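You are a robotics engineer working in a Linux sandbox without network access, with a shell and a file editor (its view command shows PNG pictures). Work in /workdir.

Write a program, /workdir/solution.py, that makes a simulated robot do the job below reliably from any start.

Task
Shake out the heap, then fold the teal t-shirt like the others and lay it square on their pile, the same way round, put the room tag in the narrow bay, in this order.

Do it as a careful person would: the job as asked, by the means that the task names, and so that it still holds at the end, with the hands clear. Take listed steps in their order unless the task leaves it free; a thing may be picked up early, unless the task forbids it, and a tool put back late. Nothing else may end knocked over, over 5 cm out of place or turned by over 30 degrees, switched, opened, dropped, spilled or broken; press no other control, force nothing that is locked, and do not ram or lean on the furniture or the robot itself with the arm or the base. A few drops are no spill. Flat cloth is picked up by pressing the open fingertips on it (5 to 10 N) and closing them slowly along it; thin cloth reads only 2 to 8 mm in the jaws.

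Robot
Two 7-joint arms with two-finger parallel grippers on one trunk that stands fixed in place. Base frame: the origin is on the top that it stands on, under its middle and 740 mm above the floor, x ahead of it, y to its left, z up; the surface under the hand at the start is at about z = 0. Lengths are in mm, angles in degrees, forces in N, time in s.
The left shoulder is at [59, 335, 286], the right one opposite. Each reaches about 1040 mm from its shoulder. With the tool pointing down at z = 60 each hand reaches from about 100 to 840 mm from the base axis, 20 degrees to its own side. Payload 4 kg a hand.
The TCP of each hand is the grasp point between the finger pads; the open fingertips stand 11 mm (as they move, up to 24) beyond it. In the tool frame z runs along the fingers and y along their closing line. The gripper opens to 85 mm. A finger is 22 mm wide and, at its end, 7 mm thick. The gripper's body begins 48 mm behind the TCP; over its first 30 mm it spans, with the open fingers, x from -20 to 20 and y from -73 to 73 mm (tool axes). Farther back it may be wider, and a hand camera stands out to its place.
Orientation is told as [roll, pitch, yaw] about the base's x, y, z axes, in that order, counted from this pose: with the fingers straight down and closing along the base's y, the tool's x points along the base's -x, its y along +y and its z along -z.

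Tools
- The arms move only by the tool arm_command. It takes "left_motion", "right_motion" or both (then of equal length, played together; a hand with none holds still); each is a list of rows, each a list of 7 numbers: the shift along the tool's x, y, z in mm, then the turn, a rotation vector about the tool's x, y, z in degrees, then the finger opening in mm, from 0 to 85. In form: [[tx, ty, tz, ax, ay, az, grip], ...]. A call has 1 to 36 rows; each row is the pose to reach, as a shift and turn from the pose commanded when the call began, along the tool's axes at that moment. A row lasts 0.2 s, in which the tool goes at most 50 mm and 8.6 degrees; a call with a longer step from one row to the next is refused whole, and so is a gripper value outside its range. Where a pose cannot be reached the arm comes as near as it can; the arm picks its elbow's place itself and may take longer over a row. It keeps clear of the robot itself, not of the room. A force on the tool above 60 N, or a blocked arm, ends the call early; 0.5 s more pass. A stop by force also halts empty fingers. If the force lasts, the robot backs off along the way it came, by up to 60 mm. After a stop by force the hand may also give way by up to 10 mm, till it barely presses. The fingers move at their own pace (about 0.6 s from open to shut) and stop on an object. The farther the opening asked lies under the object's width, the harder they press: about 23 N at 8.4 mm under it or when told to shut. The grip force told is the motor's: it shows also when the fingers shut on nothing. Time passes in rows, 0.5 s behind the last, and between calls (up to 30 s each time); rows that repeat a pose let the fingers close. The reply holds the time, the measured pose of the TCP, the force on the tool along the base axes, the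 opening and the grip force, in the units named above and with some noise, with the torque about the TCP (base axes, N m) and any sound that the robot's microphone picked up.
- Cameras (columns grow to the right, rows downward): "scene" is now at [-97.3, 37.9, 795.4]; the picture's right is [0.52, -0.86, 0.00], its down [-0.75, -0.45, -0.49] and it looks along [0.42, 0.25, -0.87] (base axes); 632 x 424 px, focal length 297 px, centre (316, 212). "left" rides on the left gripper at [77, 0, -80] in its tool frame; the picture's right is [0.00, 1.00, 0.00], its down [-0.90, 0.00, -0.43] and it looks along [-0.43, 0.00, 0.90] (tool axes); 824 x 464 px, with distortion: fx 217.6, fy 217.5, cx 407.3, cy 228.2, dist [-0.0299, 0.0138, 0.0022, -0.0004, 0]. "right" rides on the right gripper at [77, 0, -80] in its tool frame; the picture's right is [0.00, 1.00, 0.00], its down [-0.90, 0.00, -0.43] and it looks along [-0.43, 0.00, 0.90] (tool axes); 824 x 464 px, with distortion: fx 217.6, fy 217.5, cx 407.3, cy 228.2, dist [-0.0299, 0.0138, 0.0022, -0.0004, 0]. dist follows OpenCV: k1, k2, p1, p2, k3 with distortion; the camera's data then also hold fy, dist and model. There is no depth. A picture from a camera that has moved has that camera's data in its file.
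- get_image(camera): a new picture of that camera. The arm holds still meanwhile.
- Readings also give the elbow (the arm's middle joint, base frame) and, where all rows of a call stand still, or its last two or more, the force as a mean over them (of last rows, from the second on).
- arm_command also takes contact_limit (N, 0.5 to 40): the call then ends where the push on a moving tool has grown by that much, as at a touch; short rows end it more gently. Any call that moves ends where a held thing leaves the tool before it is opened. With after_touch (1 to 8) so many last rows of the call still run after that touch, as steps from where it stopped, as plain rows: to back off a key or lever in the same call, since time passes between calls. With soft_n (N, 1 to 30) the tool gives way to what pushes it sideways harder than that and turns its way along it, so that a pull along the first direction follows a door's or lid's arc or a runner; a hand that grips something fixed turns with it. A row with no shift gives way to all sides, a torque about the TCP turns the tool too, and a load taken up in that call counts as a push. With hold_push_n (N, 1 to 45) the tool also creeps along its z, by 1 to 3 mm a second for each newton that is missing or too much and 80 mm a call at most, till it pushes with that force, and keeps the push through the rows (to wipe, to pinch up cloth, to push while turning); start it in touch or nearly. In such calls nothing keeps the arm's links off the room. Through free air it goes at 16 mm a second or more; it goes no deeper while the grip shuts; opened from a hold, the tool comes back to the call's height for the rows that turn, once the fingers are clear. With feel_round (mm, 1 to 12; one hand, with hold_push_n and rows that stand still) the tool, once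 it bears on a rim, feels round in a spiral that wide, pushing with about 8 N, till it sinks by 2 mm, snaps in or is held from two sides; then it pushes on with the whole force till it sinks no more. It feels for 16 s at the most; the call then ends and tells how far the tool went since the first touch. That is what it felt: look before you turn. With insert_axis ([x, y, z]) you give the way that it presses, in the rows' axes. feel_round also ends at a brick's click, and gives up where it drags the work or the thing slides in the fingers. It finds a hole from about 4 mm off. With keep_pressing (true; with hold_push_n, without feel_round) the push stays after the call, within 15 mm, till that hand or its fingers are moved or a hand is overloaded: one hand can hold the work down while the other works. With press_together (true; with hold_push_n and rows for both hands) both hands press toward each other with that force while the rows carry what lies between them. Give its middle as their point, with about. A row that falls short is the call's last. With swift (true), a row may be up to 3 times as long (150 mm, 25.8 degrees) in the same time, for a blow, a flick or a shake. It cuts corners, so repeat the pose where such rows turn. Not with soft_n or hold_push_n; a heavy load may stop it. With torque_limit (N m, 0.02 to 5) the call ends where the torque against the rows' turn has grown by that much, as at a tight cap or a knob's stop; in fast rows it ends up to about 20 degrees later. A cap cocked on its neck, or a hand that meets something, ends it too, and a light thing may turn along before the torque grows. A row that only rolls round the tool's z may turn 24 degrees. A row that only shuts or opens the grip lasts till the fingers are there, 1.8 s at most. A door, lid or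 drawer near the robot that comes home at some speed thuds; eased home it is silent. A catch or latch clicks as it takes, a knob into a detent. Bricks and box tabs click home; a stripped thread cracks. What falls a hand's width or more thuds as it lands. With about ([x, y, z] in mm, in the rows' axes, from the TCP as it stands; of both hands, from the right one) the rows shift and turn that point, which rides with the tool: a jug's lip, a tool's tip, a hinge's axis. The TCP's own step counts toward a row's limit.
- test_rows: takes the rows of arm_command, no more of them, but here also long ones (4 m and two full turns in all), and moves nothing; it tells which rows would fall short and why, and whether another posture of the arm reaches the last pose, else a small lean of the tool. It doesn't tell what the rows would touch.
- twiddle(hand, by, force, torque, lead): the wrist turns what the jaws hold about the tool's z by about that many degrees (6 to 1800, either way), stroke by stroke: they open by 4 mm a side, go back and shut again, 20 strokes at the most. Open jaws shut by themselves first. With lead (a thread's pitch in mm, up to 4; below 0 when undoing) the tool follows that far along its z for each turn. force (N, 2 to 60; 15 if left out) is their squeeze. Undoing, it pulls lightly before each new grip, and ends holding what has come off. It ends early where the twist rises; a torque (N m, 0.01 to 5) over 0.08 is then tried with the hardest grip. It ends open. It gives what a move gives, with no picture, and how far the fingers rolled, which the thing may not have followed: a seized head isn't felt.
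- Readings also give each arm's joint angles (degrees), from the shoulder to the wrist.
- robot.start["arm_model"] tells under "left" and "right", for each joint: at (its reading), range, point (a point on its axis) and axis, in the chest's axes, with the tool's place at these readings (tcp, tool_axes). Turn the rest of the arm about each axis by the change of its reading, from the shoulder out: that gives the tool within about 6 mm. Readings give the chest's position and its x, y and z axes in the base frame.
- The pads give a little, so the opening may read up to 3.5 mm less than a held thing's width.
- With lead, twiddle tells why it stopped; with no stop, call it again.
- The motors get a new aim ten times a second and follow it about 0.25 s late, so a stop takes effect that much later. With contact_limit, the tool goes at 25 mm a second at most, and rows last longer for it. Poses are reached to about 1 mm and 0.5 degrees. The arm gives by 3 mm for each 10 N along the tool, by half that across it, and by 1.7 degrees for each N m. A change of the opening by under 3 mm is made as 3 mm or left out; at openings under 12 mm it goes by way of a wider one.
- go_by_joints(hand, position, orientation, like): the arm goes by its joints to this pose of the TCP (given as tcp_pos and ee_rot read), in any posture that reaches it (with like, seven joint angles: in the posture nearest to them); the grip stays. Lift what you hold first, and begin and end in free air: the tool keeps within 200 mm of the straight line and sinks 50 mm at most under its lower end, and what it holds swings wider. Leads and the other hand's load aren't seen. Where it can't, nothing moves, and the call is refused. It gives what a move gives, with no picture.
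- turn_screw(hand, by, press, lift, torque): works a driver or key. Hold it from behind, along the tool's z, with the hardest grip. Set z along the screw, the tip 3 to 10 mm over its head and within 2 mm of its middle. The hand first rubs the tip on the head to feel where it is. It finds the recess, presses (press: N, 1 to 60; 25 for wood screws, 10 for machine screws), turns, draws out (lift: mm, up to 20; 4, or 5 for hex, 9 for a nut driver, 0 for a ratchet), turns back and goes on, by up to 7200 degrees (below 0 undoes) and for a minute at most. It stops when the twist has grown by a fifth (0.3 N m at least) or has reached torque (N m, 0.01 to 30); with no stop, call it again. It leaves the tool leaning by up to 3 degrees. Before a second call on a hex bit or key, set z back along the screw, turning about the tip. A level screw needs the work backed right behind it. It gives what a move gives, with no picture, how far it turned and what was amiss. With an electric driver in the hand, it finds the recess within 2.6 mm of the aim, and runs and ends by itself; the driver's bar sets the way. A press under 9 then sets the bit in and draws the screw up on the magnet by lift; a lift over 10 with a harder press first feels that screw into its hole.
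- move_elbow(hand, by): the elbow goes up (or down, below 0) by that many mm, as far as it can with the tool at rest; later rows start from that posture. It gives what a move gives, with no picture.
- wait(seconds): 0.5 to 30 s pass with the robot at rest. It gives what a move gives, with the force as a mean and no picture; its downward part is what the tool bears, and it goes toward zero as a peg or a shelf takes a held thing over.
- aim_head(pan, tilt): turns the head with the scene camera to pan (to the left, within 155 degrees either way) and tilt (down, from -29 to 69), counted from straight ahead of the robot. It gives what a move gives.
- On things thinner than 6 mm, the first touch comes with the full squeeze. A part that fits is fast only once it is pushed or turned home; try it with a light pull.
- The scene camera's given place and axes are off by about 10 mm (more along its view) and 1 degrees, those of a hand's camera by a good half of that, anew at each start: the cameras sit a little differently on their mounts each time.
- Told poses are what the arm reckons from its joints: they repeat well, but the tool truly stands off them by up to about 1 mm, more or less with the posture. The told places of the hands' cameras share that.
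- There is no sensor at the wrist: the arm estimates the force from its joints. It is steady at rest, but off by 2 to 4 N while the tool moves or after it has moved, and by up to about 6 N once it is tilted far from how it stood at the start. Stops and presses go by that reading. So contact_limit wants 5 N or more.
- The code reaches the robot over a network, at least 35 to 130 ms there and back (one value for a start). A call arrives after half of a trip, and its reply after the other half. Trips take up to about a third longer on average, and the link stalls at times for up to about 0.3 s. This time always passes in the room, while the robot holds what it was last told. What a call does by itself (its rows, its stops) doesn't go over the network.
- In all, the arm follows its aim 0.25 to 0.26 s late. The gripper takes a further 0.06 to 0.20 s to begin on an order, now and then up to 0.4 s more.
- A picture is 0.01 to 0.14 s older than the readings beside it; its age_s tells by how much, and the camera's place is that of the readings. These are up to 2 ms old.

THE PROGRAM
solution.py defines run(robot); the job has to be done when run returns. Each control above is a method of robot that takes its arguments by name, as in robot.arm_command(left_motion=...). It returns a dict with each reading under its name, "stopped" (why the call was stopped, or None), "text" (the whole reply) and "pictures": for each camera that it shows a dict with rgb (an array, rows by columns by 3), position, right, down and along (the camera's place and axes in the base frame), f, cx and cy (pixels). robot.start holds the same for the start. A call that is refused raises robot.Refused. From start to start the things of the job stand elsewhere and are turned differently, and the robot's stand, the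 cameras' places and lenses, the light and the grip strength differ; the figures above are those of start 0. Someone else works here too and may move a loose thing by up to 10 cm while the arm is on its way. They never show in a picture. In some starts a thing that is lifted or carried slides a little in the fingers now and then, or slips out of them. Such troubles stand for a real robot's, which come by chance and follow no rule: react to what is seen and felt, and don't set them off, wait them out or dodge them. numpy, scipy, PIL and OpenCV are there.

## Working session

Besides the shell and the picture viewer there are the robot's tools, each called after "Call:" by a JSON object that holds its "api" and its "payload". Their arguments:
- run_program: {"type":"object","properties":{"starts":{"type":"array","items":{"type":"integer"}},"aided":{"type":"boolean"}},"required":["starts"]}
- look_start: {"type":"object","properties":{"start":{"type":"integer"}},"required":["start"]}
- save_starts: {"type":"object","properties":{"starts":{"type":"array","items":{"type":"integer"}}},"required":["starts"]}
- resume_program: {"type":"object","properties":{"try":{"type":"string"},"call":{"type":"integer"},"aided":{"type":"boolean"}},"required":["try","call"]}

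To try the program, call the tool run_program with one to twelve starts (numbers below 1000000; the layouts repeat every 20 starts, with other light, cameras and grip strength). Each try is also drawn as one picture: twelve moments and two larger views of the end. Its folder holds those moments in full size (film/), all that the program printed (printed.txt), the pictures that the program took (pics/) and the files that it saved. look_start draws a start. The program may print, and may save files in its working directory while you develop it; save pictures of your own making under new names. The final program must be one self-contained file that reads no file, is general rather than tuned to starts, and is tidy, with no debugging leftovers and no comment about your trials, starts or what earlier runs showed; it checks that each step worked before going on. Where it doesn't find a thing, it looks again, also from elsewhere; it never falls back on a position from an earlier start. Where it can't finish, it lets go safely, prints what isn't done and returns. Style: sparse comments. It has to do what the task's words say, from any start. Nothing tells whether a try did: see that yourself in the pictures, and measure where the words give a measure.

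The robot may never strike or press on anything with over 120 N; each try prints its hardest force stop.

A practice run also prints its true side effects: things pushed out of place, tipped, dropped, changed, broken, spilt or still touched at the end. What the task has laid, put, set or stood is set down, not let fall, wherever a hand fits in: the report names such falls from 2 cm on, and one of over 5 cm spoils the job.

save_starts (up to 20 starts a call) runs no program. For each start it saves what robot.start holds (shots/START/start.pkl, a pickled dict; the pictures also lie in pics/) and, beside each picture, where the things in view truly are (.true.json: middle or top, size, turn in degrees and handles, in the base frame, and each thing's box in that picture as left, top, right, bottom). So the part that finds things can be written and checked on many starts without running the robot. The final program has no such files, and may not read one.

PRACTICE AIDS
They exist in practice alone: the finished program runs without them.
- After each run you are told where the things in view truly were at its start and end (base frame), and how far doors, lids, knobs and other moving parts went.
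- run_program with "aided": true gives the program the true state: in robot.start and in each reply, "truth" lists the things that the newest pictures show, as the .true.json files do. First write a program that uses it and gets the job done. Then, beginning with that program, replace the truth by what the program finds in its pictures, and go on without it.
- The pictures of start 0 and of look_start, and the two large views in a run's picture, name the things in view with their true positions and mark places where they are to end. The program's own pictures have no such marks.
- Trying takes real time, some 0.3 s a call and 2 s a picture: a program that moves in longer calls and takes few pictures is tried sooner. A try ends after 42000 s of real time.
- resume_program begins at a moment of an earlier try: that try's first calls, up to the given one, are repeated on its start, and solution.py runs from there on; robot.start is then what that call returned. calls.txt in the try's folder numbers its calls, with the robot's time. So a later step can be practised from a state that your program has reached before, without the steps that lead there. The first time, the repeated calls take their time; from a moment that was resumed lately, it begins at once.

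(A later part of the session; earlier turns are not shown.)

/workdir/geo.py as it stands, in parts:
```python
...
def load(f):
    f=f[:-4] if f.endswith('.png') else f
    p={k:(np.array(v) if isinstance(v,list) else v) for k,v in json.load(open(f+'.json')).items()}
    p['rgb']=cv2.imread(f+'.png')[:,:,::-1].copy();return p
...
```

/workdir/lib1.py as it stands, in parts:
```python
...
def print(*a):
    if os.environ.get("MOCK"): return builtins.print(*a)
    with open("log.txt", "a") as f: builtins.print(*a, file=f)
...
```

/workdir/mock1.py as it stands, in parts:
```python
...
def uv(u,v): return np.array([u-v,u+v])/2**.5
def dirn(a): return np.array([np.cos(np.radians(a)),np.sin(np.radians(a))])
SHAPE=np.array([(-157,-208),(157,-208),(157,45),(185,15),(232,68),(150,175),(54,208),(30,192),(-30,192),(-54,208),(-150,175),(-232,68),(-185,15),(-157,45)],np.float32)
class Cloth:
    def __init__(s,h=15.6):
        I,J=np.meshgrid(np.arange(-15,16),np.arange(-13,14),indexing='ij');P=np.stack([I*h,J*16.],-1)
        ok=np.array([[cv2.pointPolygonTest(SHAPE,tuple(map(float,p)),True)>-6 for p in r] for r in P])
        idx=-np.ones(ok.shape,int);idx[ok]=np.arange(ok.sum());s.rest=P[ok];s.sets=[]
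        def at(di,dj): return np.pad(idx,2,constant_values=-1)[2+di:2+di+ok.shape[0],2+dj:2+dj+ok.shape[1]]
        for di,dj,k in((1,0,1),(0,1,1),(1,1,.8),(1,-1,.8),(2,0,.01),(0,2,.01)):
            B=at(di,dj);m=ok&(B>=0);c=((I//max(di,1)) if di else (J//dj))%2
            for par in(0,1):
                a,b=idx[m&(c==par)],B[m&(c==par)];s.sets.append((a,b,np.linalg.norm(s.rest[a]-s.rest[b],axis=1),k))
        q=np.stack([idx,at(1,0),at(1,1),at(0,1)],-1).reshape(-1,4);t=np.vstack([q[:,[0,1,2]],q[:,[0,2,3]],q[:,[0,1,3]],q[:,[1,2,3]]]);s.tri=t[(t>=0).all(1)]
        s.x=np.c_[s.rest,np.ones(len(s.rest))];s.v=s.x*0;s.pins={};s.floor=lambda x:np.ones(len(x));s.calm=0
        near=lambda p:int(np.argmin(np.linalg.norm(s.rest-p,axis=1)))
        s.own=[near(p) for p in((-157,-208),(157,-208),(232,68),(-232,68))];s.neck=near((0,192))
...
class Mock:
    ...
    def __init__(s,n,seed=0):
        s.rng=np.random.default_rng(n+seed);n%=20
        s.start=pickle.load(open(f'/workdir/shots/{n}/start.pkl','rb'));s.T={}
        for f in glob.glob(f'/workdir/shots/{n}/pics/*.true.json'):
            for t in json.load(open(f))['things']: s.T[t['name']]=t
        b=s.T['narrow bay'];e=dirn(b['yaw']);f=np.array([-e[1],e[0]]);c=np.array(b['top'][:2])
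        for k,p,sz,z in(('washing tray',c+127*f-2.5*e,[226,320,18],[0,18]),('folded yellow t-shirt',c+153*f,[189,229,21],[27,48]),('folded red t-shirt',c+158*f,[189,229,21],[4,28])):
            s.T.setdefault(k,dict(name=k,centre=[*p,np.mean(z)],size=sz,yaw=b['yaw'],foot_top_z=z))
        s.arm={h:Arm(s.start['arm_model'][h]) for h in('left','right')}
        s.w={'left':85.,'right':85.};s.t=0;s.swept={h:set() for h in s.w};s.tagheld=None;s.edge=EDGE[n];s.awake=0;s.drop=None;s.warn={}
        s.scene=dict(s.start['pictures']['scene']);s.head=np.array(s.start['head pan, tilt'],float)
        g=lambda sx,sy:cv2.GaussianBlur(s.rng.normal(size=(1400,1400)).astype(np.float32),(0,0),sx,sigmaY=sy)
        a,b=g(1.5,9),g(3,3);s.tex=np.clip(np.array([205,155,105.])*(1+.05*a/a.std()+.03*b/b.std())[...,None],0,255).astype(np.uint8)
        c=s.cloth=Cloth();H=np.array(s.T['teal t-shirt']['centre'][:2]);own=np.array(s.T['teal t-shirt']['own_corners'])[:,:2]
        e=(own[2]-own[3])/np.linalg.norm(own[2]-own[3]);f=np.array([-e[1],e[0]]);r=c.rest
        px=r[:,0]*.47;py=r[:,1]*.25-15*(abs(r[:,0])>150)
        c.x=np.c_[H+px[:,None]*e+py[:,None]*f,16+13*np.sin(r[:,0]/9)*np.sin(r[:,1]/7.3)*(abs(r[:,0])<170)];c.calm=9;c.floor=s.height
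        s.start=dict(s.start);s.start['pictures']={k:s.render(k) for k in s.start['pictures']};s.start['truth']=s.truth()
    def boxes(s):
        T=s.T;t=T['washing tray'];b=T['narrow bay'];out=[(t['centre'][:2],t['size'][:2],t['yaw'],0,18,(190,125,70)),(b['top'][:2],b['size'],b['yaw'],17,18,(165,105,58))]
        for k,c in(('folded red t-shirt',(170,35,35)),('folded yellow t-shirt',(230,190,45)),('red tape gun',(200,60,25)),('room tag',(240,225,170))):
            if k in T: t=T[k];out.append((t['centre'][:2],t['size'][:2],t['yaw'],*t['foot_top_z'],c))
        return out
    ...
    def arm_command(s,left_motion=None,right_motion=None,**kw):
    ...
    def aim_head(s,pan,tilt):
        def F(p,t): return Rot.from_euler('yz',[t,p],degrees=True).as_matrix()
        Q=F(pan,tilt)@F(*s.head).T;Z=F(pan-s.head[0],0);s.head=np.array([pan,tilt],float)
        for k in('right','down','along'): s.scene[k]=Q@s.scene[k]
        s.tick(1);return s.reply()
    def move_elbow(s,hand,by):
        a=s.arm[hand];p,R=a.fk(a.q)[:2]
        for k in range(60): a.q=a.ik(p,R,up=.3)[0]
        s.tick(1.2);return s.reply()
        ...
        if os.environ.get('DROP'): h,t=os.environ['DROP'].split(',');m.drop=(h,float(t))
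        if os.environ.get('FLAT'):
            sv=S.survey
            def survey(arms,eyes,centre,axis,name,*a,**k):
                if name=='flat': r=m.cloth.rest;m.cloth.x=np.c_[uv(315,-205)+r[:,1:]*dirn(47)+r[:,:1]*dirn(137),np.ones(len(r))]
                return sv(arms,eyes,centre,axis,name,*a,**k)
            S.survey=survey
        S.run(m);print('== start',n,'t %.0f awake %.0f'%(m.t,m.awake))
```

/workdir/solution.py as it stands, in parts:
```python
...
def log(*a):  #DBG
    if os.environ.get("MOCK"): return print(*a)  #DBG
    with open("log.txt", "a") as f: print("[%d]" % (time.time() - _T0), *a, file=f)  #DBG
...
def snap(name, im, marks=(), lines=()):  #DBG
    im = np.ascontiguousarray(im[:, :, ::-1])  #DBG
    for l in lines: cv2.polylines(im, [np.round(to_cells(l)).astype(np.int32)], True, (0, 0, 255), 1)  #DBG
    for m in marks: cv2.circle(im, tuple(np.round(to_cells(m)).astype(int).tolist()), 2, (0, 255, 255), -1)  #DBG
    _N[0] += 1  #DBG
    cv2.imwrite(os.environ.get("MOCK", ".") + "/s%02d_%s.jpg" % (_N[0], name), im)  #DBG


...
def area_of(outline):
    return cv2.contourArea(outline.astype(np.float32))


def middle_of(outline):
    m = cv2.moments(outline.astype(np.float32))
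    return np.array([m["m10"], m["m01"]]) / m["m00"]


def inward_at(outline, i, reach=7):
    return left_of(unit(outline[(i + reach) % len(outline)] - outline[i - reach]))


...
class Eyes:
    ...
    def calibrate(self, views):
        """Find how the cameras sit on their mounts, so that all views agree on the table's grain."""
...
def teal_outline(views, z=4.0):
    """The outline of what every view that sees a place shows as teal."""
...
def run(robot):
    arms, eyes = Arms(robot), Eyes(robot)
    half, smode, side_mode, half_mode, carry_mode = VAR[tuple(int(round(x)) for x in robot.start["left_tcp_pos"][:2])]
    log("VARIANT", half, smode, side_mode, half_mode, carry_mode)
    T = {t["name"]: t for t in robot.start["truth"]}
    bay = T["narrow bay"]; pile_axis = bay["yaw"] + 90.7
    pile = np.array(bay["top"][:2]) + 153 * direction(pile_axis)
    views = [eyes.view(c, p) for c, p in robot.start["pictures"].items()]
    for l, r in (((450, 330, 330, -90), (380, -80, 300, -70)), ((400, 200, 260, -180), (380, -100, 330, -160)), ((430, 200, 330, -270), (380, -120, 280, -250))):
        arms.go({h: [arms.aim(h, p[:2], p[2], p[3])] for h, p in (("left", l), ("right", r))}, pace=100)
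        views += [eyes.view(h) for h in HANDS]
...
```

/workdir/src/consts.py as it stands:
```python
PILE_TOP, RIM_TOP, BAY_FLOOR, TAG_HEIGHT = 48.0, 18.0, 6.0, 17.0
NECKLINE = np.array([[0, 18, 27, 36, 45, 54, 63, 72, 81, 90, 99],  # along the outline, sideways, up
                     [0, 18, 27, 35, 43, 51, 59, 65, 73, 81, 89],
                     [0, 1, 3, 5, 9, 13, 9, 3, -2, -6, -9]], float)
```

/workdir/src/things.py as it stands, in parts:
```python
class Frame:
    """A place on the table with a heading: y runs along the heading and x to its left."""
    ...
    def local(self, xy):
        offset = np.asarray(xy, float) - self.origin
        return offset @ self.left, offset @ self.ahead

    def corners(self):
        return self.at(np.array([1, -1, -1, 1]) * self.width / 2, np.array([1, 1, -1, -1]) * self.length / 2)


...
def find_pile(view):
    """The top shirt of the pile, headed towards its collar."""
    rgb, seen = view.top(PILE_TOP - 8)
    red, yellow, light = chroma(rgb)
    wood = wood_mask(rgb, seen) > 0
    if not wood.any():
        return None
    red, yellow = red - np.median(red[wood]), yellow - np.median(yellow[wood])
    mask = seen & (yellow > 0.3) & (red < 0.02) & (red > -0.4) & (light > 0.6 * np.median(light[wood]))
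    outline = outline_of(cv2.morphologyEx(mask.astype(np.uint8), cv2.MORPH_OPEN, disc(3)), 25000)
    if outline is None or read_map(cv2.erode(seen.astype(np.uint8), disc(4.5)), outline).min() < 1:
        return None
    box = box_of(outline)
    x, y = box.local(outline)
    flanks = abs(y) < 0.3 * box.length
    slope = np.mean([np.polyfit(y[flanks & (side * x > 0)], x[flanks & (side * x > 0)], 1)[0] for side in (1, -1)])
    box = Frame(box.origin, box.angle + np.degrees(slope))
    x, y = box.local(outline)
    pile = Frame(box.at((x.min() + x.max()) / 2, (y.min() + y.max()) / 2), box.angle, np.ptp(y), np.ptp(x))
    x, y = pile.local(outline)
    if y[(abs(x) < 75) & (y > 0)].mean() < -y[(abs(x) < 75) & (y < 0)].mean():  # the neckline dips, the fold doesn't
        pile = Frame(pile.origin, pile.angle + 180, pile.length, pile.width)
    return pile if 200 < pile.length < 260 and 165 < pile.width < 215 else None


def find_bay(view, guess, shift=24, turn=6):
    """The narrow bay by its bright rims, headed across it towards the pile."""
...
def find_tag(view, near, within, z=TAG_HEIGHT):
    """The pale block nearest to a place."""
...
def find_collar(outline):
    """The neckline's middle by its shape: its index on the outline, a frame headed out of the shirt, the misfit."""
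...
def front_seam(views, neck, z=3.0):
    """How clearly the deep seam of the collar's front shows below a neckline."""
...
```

```bash
cd /workdir; cp src/motion.py exp/motion_old.py; cat > src/motion.py <<'E'
"""Shake out the teal t-shirt, fold it, lay it on the pile and put the room tag in the narrow bay."""
import itertools
from collections import namedtuple

import cv2
import numpy as np
from scipy.optimize import least_squares
from scipy.spatial.transform import Rotation

HANDS = ("left", "right")
SHOULDER = {"left": np.array([60.0, 330.0, 286.0]), "right": np.array([60.0, -330.0, 286.0])}
UPPER_ARM, FOREARM, WRIST_TO_TCP, TCP_TO_TIP = 421.0, 314.0, 310.0, 24.0
STEEPEST = 78.0  # an upright upper arm lets the shoulder flip
TOOL_DOWN = np.diag([-1.0, 1.0, -1.0])
YAW, GRIP, LEAN = 3, 4, slice(5, 7)  # a pose: x, y, z of the shut fingertips, yaw, opening, lean (2)
UP = np.array([0.0, 0, 1, 0, 0, 0, 0])

# Balls (x, y, z, radius) that stand for a hand, from its fingertips, and for the mast and the arms' feet.
HAND_BALLS = np.array([[0, 0, -24, 15], [0, 42, -84, 28], [0, -42, -84, 28], [75, 0, -114, 32],
                       [0, 0, -154, 48], [0, 0, -244, 48], [0, 0, -334, 50]], float)
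TRUNK_BALLS = np.array([[0, 0, z, 20] for z in range(40, 800, 40)] + [[0, 0, 0, 55], [48, 0, 100, 36]]
                       + [[60, y, z, 50] for y in (330, -330) for z in range(0, 290, 40)], float)

PILE_TOP, RIM_TOP, BAY_FLOOR, TAG_HEIGHT = 48.0, 18.0, 6.0, 17.0
PILE_TO_BAY = 153.0
NECKLINE = np.array([[0, 18, 27, 36, 45, 54, 63, 72, 81, 90, 99],  # along the outline, sideways, up
                     [0, 18, 27, 35, 43, 51, 59, 65, 73, 81, 89],
                     [0, 1, 3, 5, 9, 13, 9, 3, -2, -6, -9]], float)


class Setback(Exception):
    """A step that did not work."""


def heading(v):
    return float(np.degrees(np.arctan2(v[1], v[0])))


def direction(angle):
    return np.array([np.cos(np.radians(angle)), np.sin(np.radians(angle))])


def wrap(angle, period=360.0):
    return (angle + period / 2) % period - period / 2


def unit(v):
    return np.asarray(v, float) / max(np.linalg.norm(v), 1e-9)


def left_of(v):
    return np.array([-v[1], v[0]])


def distance(a, b):
    return np.linalg.norm(np.asarray(a, float) - b, axis=-1)


def fingers_of(lean):
    tilt = np.radians(np.hypot(*lean))
    return np.r_[np.sin(tilt) * unit(lean), -np.cos(tilt)]


def tool_axes(yaw, lean):
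    tilt = Rotation.from_rotvec([lean[1], -lean[0], 0.0], degrees=True)
    return (tilt * Rotation.from_euler("z", yaw, degrees=True)).as_matrix() @ TOOL_DOWN


def touch_height(pose):
    """The height of a pose over a surface that its lowest finger touches."""
    across, closing, along = tool_axes(pose[YAW], pose[LEAN])[2]
    half = max(pose[GRIP], 0) / 2
    drawn_back = 56.9 - np.sqrt(57.15 ** 2 - (half - 5.2) ** 2)
    return 11 * abs(across) + (half + 4) * abs(closing) + drawn_back * along


def posture(hand, xyz, lean):
    """Shoulder to wrist, the upper arm's slope and the wrist's bend, with the elbow up."""
    fingers = fingers_of(lean)
    wrist = np.asarray(xyz, float) - (WRIST_TO_TCP + TCP_TO_TIP) * fingers - SHOULDER[hand]
    span = np.linalg.norm(wrist)
    inner = np.arccos(np.clip((FOREARM ** 2 + span ** 2 - UPPER_ARM ** 2) / (2 * FOREARM * span), -1, 1))
    slope = np.arcsin(wrist[2] / span) - inner
    forearm = np.r_[np.cos(slope) * unit(wrist[:2]), np.sin(slope)]
    bend = np.degrees(np.arccos(np.clip(forearm @ fingers, -1, 1)))
    upper = np.degrees(np.arcsin(wrist[2] / span) + np.arcsin(np.sin(inner) * FOREARM / UPPER_ARM))
    return span, upper, bend


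def strain(hand, xyz, lean):
    """By how much a pose lies outside the arm's easy range; 0 inside it."""
    span, upper, bend = posture(hand, xyz, lean)
    return max(span - 718, 275 - span, 4 * (bend - 106), 4 * (upper - STEEPEST), 0.0)


def easy_lean(hand, xyz, along=None):
    """The least lean, in or out along one line, that brings a place within reach."""
    line = unit(np.asarray(xyz[:2]) - SHOULDER[hand][:2]) if along is None else along
    tilts = sorted(range(-40, 71, 2) if along is None else range(-30, 31, 2), key=abs)
    return line * min(tilts, key=lambda t: strain(hand, xyz, line * t))


def wrist_twist(hand, xy, yaw):
    return yaw + 180 - heading(np.asarray(xy[:2]) - SHOULDER[hand][:2])


def gap_between(a, b):
    return (distance(a[:, None, :3], b[:, :3]) - a[:, 3:] - b[:, 3]).min()


def crowding(poses):
    """By how much each hand comes too near the trunk, and the two hands each other."""
    balls = [np.c_[p[:3] + HAND_BALLS[:, :3] @ tool_axes(p[YAW], p[LEAN]).T, HAND_BALLS[:, 3]] for p in poses.values()]
    gaps = [gap_between(b, TRUNK_BALLS) - 16 for b in balls]
    gaps += [gap_between(a, b) - 20 for a, b in itertools.combinations(balls, 2)]
    return np.maximum(-np.array(gaps), 0)


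def eased(poses, give=None):
    """The poses, leaning so that they are in reach and clear; give holds the cheap way to lean for each hand."""
    def leaning(x):
        return {h: np.r_[p[:LEAN.start], p[LEAN] + d] for (h, p), d in zip(poses.items(), x.reshape(-1, 2))}

    def trouble(x):
        trial = leaning(x)
        return np.r_[crowding(trial), [strain(h, p[:3], p[LEAN]) for h, p in trial.items()]]

    def cost(x):
        stiff = [0.6 * d @ left_of(give[h]) for h, d in zip(poses, x.reshape(-1, 2))] if give else []
        return np.r_[trouble(x), 0.12 * x, stiff]

    still = np.zeros(2 * len(poses))
    if trouble(still).max() < 3:
        return poses
    return leaning(least_squares(cost, still + 1, x_scale=10.0, diff_step=1e-3, ftol=1e-3).x)


class Arms:
    def __init__(self, robot):
        self.robot = robot
        self.reading = robot.start
        self.pose = {h: np.r_[0, 0, 0, self.reading[h + "_ee_rot"][2], self.width(h), 0, 0] for h in HANDS}
        self.take(robot.start)

    def take(self, reply):
        self.reading = reply
        for h in HANDS:
            axes = self.axes(h)
            lean = unit(axes[:2, 2]) * np.degrees(np.arccos(np.clip(-axes[2, 2], -1, 1)))
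            roll = tool_axes(0, lean).T @ axes
            self.pose[h][:3] = reply[h + "_tcp_pos"] + TCP_TO_TIP * axes[:, 2]
            self.pose[h][YAW] += wrap(-heading(roll[:2, 0]) - self.pose[h][YAW])
            self.pose[h][LEAN] = lean

    def axes(self, hand):
        return Rotation.from_euler("xyz", self.reading[hand + "_ee_rot"], degrees=True).as_matrix() @ TOOL_DOWN

    def width(self, hand):
        return float(self.reading[hand + "_width"])

    def holds(self, hand):
        return self.pose[hand][GRIP] < self.width(hand) - 1.2 and self.width(hand) > 1.2

    def xy(self, hand):
        return self.pose[hand][:2].copy()

    def aim(self, hand, xy=None, z=None, yaw=None, grip=None, lean=None):
        """A pose; what is left out stays as it is, but the lean is chosen for reach."""
        now = self.pose[hand]
        xyz = np.r_[now[:2] if xy is None else xy, now[2] if z is None else z]
        return np.r_[xyz, now[YAW] if yaw is None else yaw, now[GRIP] if grip is None else grip,
                     easy_lean(hand, xyz) if lean is None else lean]

    def easy_yaws(self, yaws, stops, period=180):
        """Of the yaws that close along the same lines, those that suit all stops (places, turn since the first)."""
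        def cost(choice):
            total = 0.1 * sum(abs(y - self.pose[h][YAW]) for h, y in choice.items())
            for places, turn in stops:
                total += sum(5 * max(abs(wrist_twist(h, places[h], y + turn)) - 135, 0) for h, y in choice.items())
                total += crowding({h: np.r_[places[h], 5, y + turn, 0, 0, 0] for h, y in choice.items()}).sum()
            return total

        options = [[wrap(y, period) + period * k for k in range(-3, 2)] for y in yaws.values()]
        return min((dict(zip(yaws, choice)) for choice in itertools.product(*options)), key=cost)

    def raise_elbows(self, hands=HANDS):
        for h in hands:
            upper = posture(h, self.pose[h][:3], self.pose[h][LEAN])[1]
            sag = SHOULDER[h][2] + UPPER_ARM * np.sin(np.radians(upper)) - self.reading[h + "_elbow"][2]
            if sag > 22:
                self.take(self.robot.move_elbow(hand=h, by=float(sag)))
                log("ELBOW", h, round(sag), self.reading["t"], self.reading[h + "_joint angles"])  #DBG

    def go(self, paths, pace=48.0, ease=True, **options):
        """Lead the hands together through their poses, at most pace mm a row; tells whether they arrived."""
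        count = max(map(len, paths.values()))
        stops = [{h: p[min(i, len(p) - 1)] for h, p in paths.items()} for i in range(count)]
        stops = [{h: self.pose[h] for h in paths}] + (list(map(eased, stops)) if ease else stops)
        turn, rows = 8.0, []
        if pace > 49:
            turn, options["swift"] = 20.0, True
        for a, b in zip(stops, stops[1:]):
            parts = 1
            for step in (b[h] - a[h] for h in paths):
                tilt = np.hypot(*step[LEAN])
                parts = max(parts, (np.linalg.norm(step[:3]) + 0.45 * tilt) / pace,
                            np.hypot(abs(step[YAW]) + 0.35 * tilt, tilt) / turn)
            parts = int(np.ceil(parts))
            rows += [{h: a[h] + (b[h] - a[h]) * k / parts for h in paths} for k in range(1, parts + 1)]
        return all(self.play(rows[first:first + 36], **options) for first in range(0, len(rows), 36))

    def play(self, rows, **options):
        call = {}
        for h in rows[0]:
            axes, tcp = self.axes(h), np.array(self.reading[h + "_tcp_pos"], float)
            call[h + "_motion"] = [
                np.r_[axes.T @ (p[:3] - TCP_TO_TIP * fingers_of(p[LEAN]) - tcp),
                      Rotation.from_matrix(axes.T @ tool_axes(p[YAW], p[LEAN])).as_rotvec(degrees=True),
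                      np.clip(p[GRIP], 0, 85)].tolist() for p in (row[h] for row in rows)]
        reply = self.robot.arm_command(**call, **options)
        reached = min(rows[::-1], key=lambda row: sum(distance(p[:3], reply[h + "_tcp_pos"]) for h, p in row.items()))
        for h in rows[0]:
            self.pose[h][YAW], self.pose[h][GRIP] = reached[h][YAW], rows[-1][h][GRIP]
        self.take(reply)
        miss = max(distance(self.pose[h][:3], p[:3]) for h, p in rows[-1].items())
        log("MOVE", len(rows), options or "", "t=%.1f" % reply["t"], "miss %.0f" % miss, *["%s %s w %.1f F %s" % (h[0], np.round(self.pose[h][[0, 1, 2, 3, 5, 6]]).astype(int).tolist(), self.width(h), str(reply[h + "_contact_force"]) + " q" + str(np.round(reply[h + "_joint angles"]).astype(int).tolist()).replace(" ", "")) for h in rows[0]], ("\nTEXT " + str(reply["stopped"]) + " | " + " | ".join(l for l in reply["text"].split("\n") if not l.startswith(("left_", "right_", "chest", "head")))) if reply["stopped"] or miss > 15 else "")  #DBG
        return not reply["stopped"] and miss < 20

    def reach(self, paths, pace=100.0):
        """Go through free air, with a second try from raised elbows."""
        for _ in range(2):
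            arrived = self.go(paths, pace)
            self.raise_elbows(paths)
            if arrived:
                return
            paths = {h: p[-1:] for h, p in paths.items()}
        raise Setback("an arm does not get to its place")
E
rm src/consts.py
python - <<'E'
s=open('src/things.py').read()
s=s.replace("if y[(abs(x) < 75) & (y > 0)].mean() < -y[(abs(x) < 75) & (y < 0)].mean():","if y[(abs(x) < 75) & (y > 0)].mean() > -y[(abs(x) < 75) & (y < 0)].mean():")
s+='''

def measure_open(outline, neck, angle):
    """The frame of a shirt that lies wide open with its collar roughly that way; y is 0 at the collar's tips."""
    shirt = Frame(neck.origin, angle)
    for _ in range(2):
        x, y = shirt.local(outline)
        sides = [x[(y < -215) & (y > -320) & (side * x > 0)] for side in (1, -1)]
        if min(map(len, sides)) < 20:
            return None
        sides = [np.median(s) for s in sides]
        shirt = Frame(neck.origin, heading(neck.origin - shirt.at(np.mean(sides), -268)))
    x, y = shirt.local(outline)
    hem = y[(abs(x) < 65) & (y < -200)]
    log("OPEN", "sides", np.round(sides), "angle", round(shirt.angle, 1), round(neck.angle), "y", y.min().round(), y.max().round(), "hem", hem.max(initial=-999).round(), "x", x.min().round(), x.max().round(), "area", round(area_of(outline)))  #DBG
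    if not (290 < np.ptp(sides) < 350 and len(hem) and hem.max() < -375 and abs(wrap(shirt.angle - angle)) < 18):
        return None
    return Frame(shirt.at(0, y.max()), shirt.angle, y.max() - np.median(hem), np.ptp(sides))


def measure_folded(outline, frame):
    """The box in which a folded shirt lies, from the lines of its two sides; headed nearly like the frame."""
    x, y = frame.local(outline)
    flanks = abs(y - (y.min() + y.max()) / 2) < 0.36 * np.ptp(y)
    lines = np.array([np.polyfit(y[part], x[part], 1) for part in (flanks & (x > x.mean()), flanks & (x < x.mean()))])
    slope, offset = lines.mean(0)
    frame = Frame(frame.at(offset, 0), frame.angle + np.degrees(np.arctan(slope)))
    x, y = frame.local(outline)
    return Frame(frame.at(0, (y.min() + y.max()) / 2), frame.angle, np.ptp(y), 2 * np.median(abs(x[flanks])))
'''
open('src/things.py','w').write(s)
E
cat > src/job.py <<'E'


Pinch = namedtuple("Pinch", "xy way opening scoop", defaults=(38.0, 0.0))  # the finger at xy stays, the other comes from way

LOOK_ROUND = (((450, 330, 305, -90), (380, -80, 275, -70)),
              ((400, 200, 235, -180), (380, -100, 305, -160)),
              ((430, 200, 305, -270), (380, -120, 255, -250)))
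SIDES = {"left": 1, "right": -1}


def shaken(pose):
    return [pose + dz * UP for dz in (0, -70, -70, 0, 0, -70, -70, 0, 0)]


def along_edge(outline, i, inward, opening):
    """A pinch that closes along the outline, just inside a tip."""
    return Pinch(outline[i] + 13 * inward - opening / 2 * left_of(inward), left_of(inward), opening)


class Job:
    def __init__(self, robot):
        self.robot, self.arms, self.eyes = robot, Arms(robot), Eyes(robot)
        self.table = self.work = self.pile = self.bay = self.heap = None
        self.trunk = self.tray_edge = None

    # Looking

    def look_from(self, xy, height, camera_side=None, hand="left"):
        """A view straight down on a place."""
        arms = self.arms
        side = heading(xy - SHOULDER[hand][:2]) if camera_side is None else camera_side
        place = xy - 50 * direction(side)
        yaw = arms.easy_yaws({hand: side + 180}, [({hand: place}, 0)], 360)[hand]
        arms.reach({hand: [self.risen(hand), arms.aim(hand, place, height, yaw)]})
        return self.eyes.view(hand)

    def risen(self, hand, z=135.0):
        now = self.arms.pose[hand]
        return self.arms.aim(hand, z=max(now[2], z), lean=now[LEAN])

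    def park(self, hand):
        """Swing an arm out of the way."""
        place = SHOULDER[hand][:2] + (np.array([420, 0]) if hand == "left" else np.array([270, -230]))
        yaw = self.arms.easy_yaws({hand: 0}, [({hand: place}, 0)], 30)[hand]
        self.arms.reach({hand: [self.risen(hand, 180), self.arms.aim(hand, place, 290, yaw)]})

    def seek(self, name, find, views=()):
        """What find makes of the views at hand, else of new ones by the head and the left hand."""
        def new_views():
            yield self.eyes.view("scene")
            for hand in HANDS:
                self.park(hand)
            for pan, tilt in ((30, 60), (-30, 65), (60, 50), (10, 45)):
                self.arms.take(self.robot.aim_head(pan=pan, tilt=tilt))
                yield self.eyes.view("scene")
            for place in ((560, 560), (620, 280), (420, 80), (290, -130)):
                yield self.look_from(np.array(place, float), 280)

        for view in itertools.chain(views, new_views()):
            found = find(view)
            if found is not None:
                return found
        raise Setback(f"the {name} is nowhere to be seen")

    def look_round(self):
        views = [self.eyes.view(c, p) for c, p in self.robot.start["pictures"].items()]
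        for stand in LOOK_ROUND:
            self.arms.go({h: [self.arms.aim(h, p[:2], p[2], p[3])] for h, p in zip(HANDS, stand)}, pace=100)
            views += [self.eyes.view(h) for h in HANDS]
        views = self.eyes.calibrate(views)
        head, hands = [v for v in views if v.camera == "scene"], [v for v in views if v.camera != "scene"]
        self.table = self.seek("table's edge", find_table, head + hands)
        self.pile = self.seek("pile", find_pile, hands + head)
        self.heap = middle_of(self.seek("teal shirt", lambda view: teal_outline([view]), hands + head))
        self.choose_work_place()

    def choose_work_place(self):
        """Between the mast, the table's edge and the tray; the collar is to lie at the origin."""
        self.trunk = self.table.local((0, 0))[0]
        tray = Frame(self.pile.origin, self.pile.angle, 2 * 170, 226)
        self.tray_edge = self.table.local(tray.corners())[1].min()
        past_mast = np.sqrt(max(115 ** 2 - (333 - self.trunk) ** 2, 0))
        self.work = Frame(self.table.at(220, min(max(past_mast + 450, VAR["top"]), self.tray_edge - 10)), self.table.angle)
        log("PLACE", "trunk", round(self.trunk), "tray", round(self.tray_edge), "top", self.table.local(self.work.origin)[1].round())  #DBG

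    def survey(self, centre, name, z=4.0, height=345.0):
        """Both hands look down on the shirt."""
        arms, place = self.arms, Frame(centre, self.table.angle)
        spots = {"left": place.at(110, 45), "right": place.at(-110, 10)}
        yaws = arms.easy_yaws({h: place.angle + 180 for h in HANDS}, [(spots, 0)], 360)
        arms.reach({h: [self.risen(h), arms.aim(h, spots[h], height, yaws[h])] for h in HANDS})
        views = [self.eyes.view(h) for h in HANDS]
        outline = teal_outline(views, z)
        snap(name, views[1].top(z)[0], lines=[] if outline is None else [outline])  #DBG
        if outline is None:
            raise Setback("the shirt is not where it was laid")
        return outline, views

    def look_at_tray(self):
        for camera_side in (None, self.pile.angle + 180, self.pile.angle - 90):
            view = self.look_from(self.pile.origin, 260, camera_side)
            pile = find_pile(view)
            if pile is not None:
                self.pile = pile
                self.bay = find_bay(view, Frame(pile.at(0, -PILE_TO_BAY), pile.angle))
                log("PILE", pile.origin.round(), round(pile.angle, 1), round(pile.length), round(pile.width))  #DBG
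                return
            self.pile = self.seek("pile", find_pile)
        raise Setback("the pile cannot be measured")

    # Handling cloth

    def pinch(self, pinches, later=(), surface=1.0):
        """Press the open fingertips on the cloth and close them along it; later holds the stops to come."""
        arms = self.arms
        centres = {h: p.xy + p.way * p.opening / 2 for h, p in pinches.items()}
        yaws = arms.easy_yaws({h: heading(p.way) - 90 for h, p in pinches.items()}, [(centres, 0), *later])
        give = {h: left_of(p.way) for h, p in pinches.items()}
        poses = eased({h: arms.aim(h, centres[h], surface + 4, yaws[h], p.opening, -p.scoop * p.way)
                       for h, p in pinches.items()}, give)
        for pose in poses.values():
            pose[2] += touch_height(pose)
        arms.reach({h: [p + 85 * UP] for h, p in poses.items()})
        if not arms.go({h: [p + 15 * UP, p] for h, p in poses.items()}, ease=False):
            raise Setback("a hand does not get down to the cloth")
        for h, pose in poses.items():
            pose[2] = arms.pose[h][2]
        arms.play([{h: poses[h] - shut * p.opening * np.r_[p.way / 2, 0, 0, 1, 0, 0] for h, p in pinches.items()}
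                   for shut in (0, 0, 0, 0.25, 0.5, 0.75, 1, 1.02)], hold_push_n=7)
        if not all(map(arms.holds, pinches)):
            self.let_go({h: p.way for h, p in pinches.items()})
            raise Setback("the fingers caught no cloth")

    def carry(self, paths, pace=48.0):
        arrived = self.arms.go(paths, pace)
        if not all(map(self.arms.holds, paths)):
            raise Setback("the load slipped out of the fingers")
        if not arrived:
            self.arms.raise_elbows(paths)
            if not self.arms.go({h: p[-1:] for h, p in paths.items()}):
                raise Setback("an arm does not get to its place")

    def let_go(self, ways, opening=36.0):
        """Open so that one finger smooths the pinched edge down that way, and rise."""
        paths = {}
        for h, way in ways.items():
            shut = self.arms.pose[h].copy()
            free = shut + np.r_[way * opening / 2, 0, 0, opening - shut[GRIP], 0, 0]
            free[2] += max(touch_height(free) - touch_height(shut), 0)
            paths[h] = [(shut + free) / 2, free, free + UP, free + 20 * UP, free + 66 * UP]
        self.arms.go(paths, ease=False)

    def put_down(self):
        """Lower what the hands hold onto the work place and leave them empty and raised."""
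        arms = self.arms
        holding = [h for h in HANDS if arms.holds(h)]
        if holding and self.work is not None:
            high = {h: max(arms.pose[h][2], 120) for h in HANDS}
            spots = {h: self.work.at(110 * SIDES[h] if len(holding) == 2 else 0, -230) for h in holding}
            for h in set(HANDS) - set(holding):
                arms.go({h: [arms.aim(h, z=high[h] + 60, grip=50)]})
                self.park(h)
            arms.go({h: [arms.aim(h, z=high[h]), arms.aim(h, spots[h], high[h]),
                         arms.aim(h, spots[h] + 110 * self.work.ahead, 12)] for h in holding})
        arms.go({h: [arms.aim(h, grip=max(arms.width(h) + 10, 50), lean=arms.pose[h][LEAN])] * 3 for h in HANDS}, ease=False)
        arms.go({h: [self.risen(h, 180)] for h in HANDS})

    def lay(self, end, half, length, yaws, splay=0.0):
        """Shake what hangs from both hands, then draw it onto the table so that the hands finish at the end."""
        def at(back, z, turned=1.0):
            return {h: self.arms.aim(h, end.at(side * half, -back), z, yaws[h] + side * splay * turned)
                    for h, side in SIDES.items()}

        top, paths = at(length - 110, length + 66), {}
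        for h in HANDS:
            first = self.risen(h, 195)
            first[:2] += 0.3 * (top[h][:2] - first[:2])
            paths[h] = [first] + shaken(top[h]) + [at(length + 45, length + z)[h] for z in (36, 6)]
        self.carry(paths, pace=80)
        self.arms.raise_elbows()
        stops = [at(length - 15, length - 34), at(0.6 * length, 0.5 * length - 14), at(0.3 * length, 0.2 * length - 4, 0.5),
                 at(45, 26, 0), at(0, 9, 0), at(0, 5, 0)]
        self.carry({h: [stop[h] for stop in stops] for h in HANDS})

    def turn_over(self, travel, way, rise, height=0.72):
        """Lead each pinch over an arc, as far as its travel."""
        paths = {}
        for h, far in travel.items():
            angles = np.radians(np.linspace(20, 180, 8 if max(travel.values()) < 200 else 10))
            paths[h] = [self.arms.pose[h] + np.r_[way * far / 2 * (1 - np.cos(a)),
                                                  height * far / 2 * np.sin(a) + rise * min(a, 1), 0, 0, 0, 0] for a in angles]
        self.carry(paths)
        self.let_go({h: way for h in travel})

    # Shaking out and spreading

    def shake_out(self, pick=None):
        """Hang the shirt by a tip, shake it, take its lowest tip too and lay it out between the two."""
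        arms, table = self.arms, self.table
        self.park("right")
        view = self.look_from(self.heap + 70 * unit(self.heap - SHOULDER["left"][:2]), 235)
        outline = teal_outline([view])
        if outline is None:
            self.heap = middle_of(self.seek("teal shirt", lambda v: teal_outline([v])))
            raise Setback("the shirt has been moved")
        if pick is None:
            middle = middle_of(outline)
            long = np.linalg.eigh(np.cov(outline.T))[1][:, 1]
            reach = (outline - middle) @ long * np.sign(long @ middle)
            pick = outline[reach > reach.max() - 25].mean(0)
        i = distance(outline, pick).argmin()
        inward = inward_at(outline, i, 10)
        snap("heap", view.top(4)[0], [outline[i]], [outline])  #DBG
        high = table.at(self.trunk - 140, self.tray_edge - 150)
        tail = table.at(max(self.trunk - 290, 110), self.tray_edge - 385)
        head = table.at(self.trunk + 60, self.tray_edge - 35)
        end = Frame(table.at(max(self.trunk - 225, 130), self.tray_edge - 75), table.angle)
        self.pinch({"left": along_edge(outline, i, inward, 50)}, [({"left": tail}, 0), ({"left": end.at(205, -340)}, -45)], 3)
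        self.heap = self.work.at(0, -230)
        start = arms.xy("left")
        self.carry({"left": [arms.aim("left", start + 60 * inward, 225), arms.aim("left", start + 0.25 * (high - start), 490)]
                    + shaken(arms.aim("left", high, 555)) + [arms.aim("left", tail, 476)]}, pace=80)
        self.carry({"left": [arms.aim("left", tail + part * (head - tail), z) for part, z in ((0.12, 416), (0.6, 166), (1, 31))]}, pace=60)
        view = self.look_from(tail + 150 * unit(head - tail), 240, heading(head - tail), "right")
        outline = teal_outline([view])
        if outline is None:
            raise Setback("the shirt's far tip is out of sight")
        i = distance(outline, arms.xy("left")).argmax()
        inward = unit(arms.xy("left") - outline[i])
        turn = wrap(table.angle + 90 - heading(inward))
        snap("strip", view.top(4)[0], [outline[i]], [outline])  #DBG
        self.pinch({"right": along_edge(outline, i, inward, 40)}, [({"right": end.at(-205, y)}, turn) for y in (0, -340)], 2)
        span = distance(arms.xy("left"), arms.xy("right"))
        self.lay(end, 0.485 * span, 300, {"left": arms.pose["left"][YAW] - 45, "right": arms.pose["right"][YAW] + turn})
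        self.let_go({h: np.zeros(2) for h in HANDS}, 50)

    def lay_by_shoulders(self, outline, shoulders):
        line = unit(outline[shoulders["left"]] - outline[shoulders["right"]])
        turn = wrap(self.work.angle + 90 - heading(line))
        pinches = {}
        for h, i in shoulders.items():
            way = -left_of(line) * np.sign(left_of(line) @ inward_at(outline, i))
            pinches[h] = Pinch(outline[i] - 27 * way, way, 36)
        self.pinch(pinches, [({h: self.work.at(113 * side, y) for h, side in SIDES.items()}, turn) for y in (-30, -450)])
        half = distance(self.arms.xy("left"), self.arms.xy("right")) / 2
        end = Frame(self.work.at(0, -30), self.work.angle)
        self.lay(end, half, 380, {h: self.arms.pose[h][YAW] + turn for h in HANDS}, VAR["splay"])
        self.let_go({h: self.work.ahead for h in HANDS})

    def spread(self):
        """Get the shirt to lie open on its front, with its collar away from the robot."""
        self.shake_out()
        for _ in range(VAR["rounds"]):
            outline, views = self.survey(self.work.at(0, -215), "open")
            self.heap = middle_of(outline)
            i, neck, misfit = find_collar(outline)
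            seam = front_seam(views, neck) if misfit < 3.6 else None
            log("SEAM", seam)  #DBG
            if seam is None:
                self.shake_out()
                continue
            back_up = seam < 0.8
            shirt = measure_open(outline, neck, self.work.angle)
            if back_up and shirt is not None and distance(shirt.origin, self.work.origin) < 60:
                return shirt, outline
            order = np.arange(len(outline))
            shoulders = {}
            for h, side in SIDES.items():  # the left hand takes the wearer's left shoulder
                walk = (i + side * (1 if back_up else -1) * order) % len(outline)
                shoulders[h] = walk[np.argmax(distance(outline[walk], outline[i]) > VAR["half"])]
            if (outline[shoulders["left"]] - outline[shoulders["right"]]) @ self.work.left > 20:
                self.lay_by_shoulders(outline, shoulders)
            else:
                self.shake_out(outline[shoulders["left"]])
        raise Setback("the shirt does not come to lie open")

    # Folding

    def fold_side(self, shirt, outline, side):
        """Fold a side with its sleeve onto the back, so that the pile's width is left."""
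        crease, way = self.pile.width / 2 + VAR["crease"], side * shirt.left
        for attempt in range(3):
            x, y = shirt.local(outline)
            x = side * x
            log("SIDE", side, [int(x[abs(y + a) < 12].max(initial=0)) for a in range(30, 450, 45)])  #DBG
            if x.max() < crease + 20:
                return outline
            if attempt == 2:
                break
            sleeve = np.where((y > -200) & (y < -15), x - 0.25 * abs(y + 150), -999).argmax()
            hem = max(y[np.where(y < -320, x - 0.35 * y, -999).argmax()], 22 - shirt.length)
            while crowding({"right": np.r_[shirt.at(side * 140, hem), 0, shirt.angle + 180, 0, -15 * shirt.ahead]}).any() and hem < -340:
                hem += 8
            edges = {"left": (x[sleeve] - 5, y[sleeve] + 5), "right": (x[abs(y - hem) < 12].max(initial=0), hem)}
            edges = {h: e for h, e in edges.items() if e[0] > crease + 14}
            if not edges:
                break
            pinches = {h: Pinch(shirt.at(side * (e[0] - 27), e[1]), way) for h, e in edges.items()}
            self.pinch(pinches)
            self.turn_over({h: max(2 * (e[0] - 27 - crease - 2), 30) for h, e in edges.items()}, -way, 8)
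            outline, _ = self.survey(shirt.at(0, -215), "side", 7)
        raise Setback("a side does not stay folded")

    def end_pinches(self, box, outline, end, depth, opening, scoop=0.0):
        """Two pinches near the corners of one end (1 is ahead) of a folded shirt."""
        x, y = box.local(outline)
        pinches = {}
        for h, side in SIDES.items():
            at = side * VAR["corner"]
            edge = (end * y[abs(x - at) < 8]).max(initial=0)
            pinches[h] = Pinch(box.at(at, end * (edge - depth)), end * box.ahead, opening, scoop)
        return pinches

    def fold_in_half(self, shirt, outline):
        """Bring the collar over onto the hem, so that the pile's length is left."""
        strip = measure_folded(outline, shirt)
        log("STRIP", strip.origin.round(), round(strip.angle, 1), round(strip.length), round(strip.width))  #DBG
        length = self.pile.length + 6
        end = 1 if VAR["mode"] == "J" else -1
        pinches = self.end_pinches(strip, outline, end, 32 if end == 1 else 27, 42 if end == 1 else 38)
        spots = {h: strip.local(p.xy) for h, p in pinches.items()}
        crease = strip.length / 2 - length - 7
        self.pinch(pinches, [({h: strip.at(x, 2 * crease - y) for h, (x, y) in spots.items()}, 0)], 3)
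        self.turn_over({h: 2 * abs(y - crease) for h, (x, y) in spots.items()}, -end * strip.ahead, 14)
        outline, _ = self.survey(strip.at(0, crease - end * length / 2), "half", 12, 260)
        package = measure_folded(outline, strip)
        x, y = package.local(outline)  #DBG
        log("PACKAGE", package.origin.round(), round(package.angle, 1), round(package.length), round(package.width), "x", x.min().round(), x.max().round())  #DBG
        return package, outline

    def stack(self, package, outline):
        """Take the package by its fold, and draw it onto the pile from the collar's end."""
        arms = self.arms
        self.look_at_tray()
        pile, depth = self.pile, VAR["depth"]
        lead = pile.angle + (180 if VAR["mode"] == "J" else 0)
        turn = wrap(pile.angle + (180 if VAR["mode"] == "J" else 0) - package.angle) if VAR["mode"] == "J" else wrap(pile.angle + 180 - package.angle)
        pinches = self.end_pinches(package, outline, 1, depth, depth + 14, VAR["scoop"])
        spots = {h: package.local(p.xy) for h, p in pinches.items()}
        if VAR["mode"] == "I": spots = {h: (-x, y) for h, (x, y) in spots.items()}
        goal = Frame(pile.origin, lead)
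        hang = package.length / 2 + np.mean([y for x, y in spots.values()])
        self.pinch(pinches, [({h: goal.at(x, y - back) for h, (x, y) in spots.items()}, turn) for back in (0, hang)], 5)
        held = {h: arms.pose[h].copy() for h in HANDS}

        def at(frame, back, z, part=1.0):
            lean = {h: Rotation.from_euler("z", part * turn, degrees=True).as_matrix()[:2, :2] @ held[h][LEAN] for h in HANDS}
            return {h: arms.aim(h, frame.at(x, y - back), z, held[h][YAW] + part * turn, lean=lean[h]) for h, (x, y) in spots.items()}

        high = PILE_TOP + hang + 40
        start = np.mean([p[:2] for p in held.values()], 0)
        above = np.mean([p[:2] for p in at(goal, hang + 25, high).values()], 0)
        half = distance(held["left"][:2], held["right"][:2]) / 2
        def swing(part, z, turned):
            frame = Frame(start + part * (above - start), package.angle + turned * turn)
            poses = at(goal, 0, z, turned)
            for h, side in SIDES.items():
                poses[h][:2] = frame.at(side * half, 0)
            return poses

        stops = [swing(0, 30, 0), swing(VAR["drag"] / 2, 0.55 * hang, 0), swing(VAR["drag"], high - 30, 0), swing(0.5, high, 0.4), swing(0.8, high, 0.8), at(goal, hang + 25, high)]
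        self.carry({h: [s[h] for s in stops] for h in HANDS}, pace=45)
        arms.raise_elbows()
        for c in ("left", "right", "scene"): self.eyes.view(c)  #DBG
        slack = VAR["slack"]
        stops = [at(goal, hang + 20, PILE_TOP + hang + 8)]
        stops += [at(goal, (hang + 15) * (1 - t), PILE_TOP + 12 + (hang - 12) * (1 - t ** slack)) for t in (0.15, 0.35, 0.55, 0.75, 0.9, 1, 1)]
        self.carry({h: [s[h] for s in stops] for h in HANDS}, pace=35)
        self.eyes.view("scene")  #DBG
        self.let_go({h: goal.ahead for h in HANDS}, depth + 10)
        arms.go({h: [self.risen(h, 200)] for h in HANDS})
        self.park("right")
        view = self.look_from(pile.origin, 260)
        outline = teal_outline([view], PILE_TOP + 12)
        snap("final", view.top(PILE_TOP + 12)[0], lines=[outline, pile.corners()])  #DBG
        box = measure_folded(outline, pile)
        x, y = pile.local(outline)
        log("FINAL", "x", x.min().round(), x.max().round(), "y", y.min().round(), y.max().round(), "box", np.round(pile.local(box.origin)), round(wrap(box.angle - pile.angle), 1), round(box.length), round(box.width))  #DBG

    def do_shirt(self):
        shirt, outline = self.spread()
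        for side in (-1, 1):
            outline = self.fold_side(shirt, outline, side)
        self.stack(*self.fold_in_half(shirt, outline))

    # The tag

    def take_tag(self, tag, by_ends=True, tilt=0.0):
        """Grip the tag by its ends or its sides, with a last look from just above."""
        arms, opening = self.arms, 85 if by_ends else 56
        for height in (110, 70, 70, 70):
            closing = tag.angle if by_ends else tag.angle + 90
            place = tag.origin if by_ends else tag.at(0, 15 * np.sign(tag.ahead @ (tag.origin - SHOULDER["right"][:2])))
            stops = [({"left": place}, 0)]
            if by_ends:
                stops += [({"left": self.bay.origin}, wrap(self.bay.angle + 90 - closing, 180))]
            yaw = arms.easy_yaws({"left": closing - 90}, stops)["left"]
            lean = tilt * direction(yaw) if by_ends else -20 * unit(place - tag.origin)
            arms.reach({"left": [arms.aim("left", place, height, yaw, opening, lean)]})
            view = self.eyes.view("left")
            seen = find_tag(view, tag.origin, 150)
            log("TAG", seen and (seen.origin.round(1), round(seen.angle), round(seen.length), round(seen.width)))  #DBG
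            if seen is None:
                raise Setback("the tag is not where it was")
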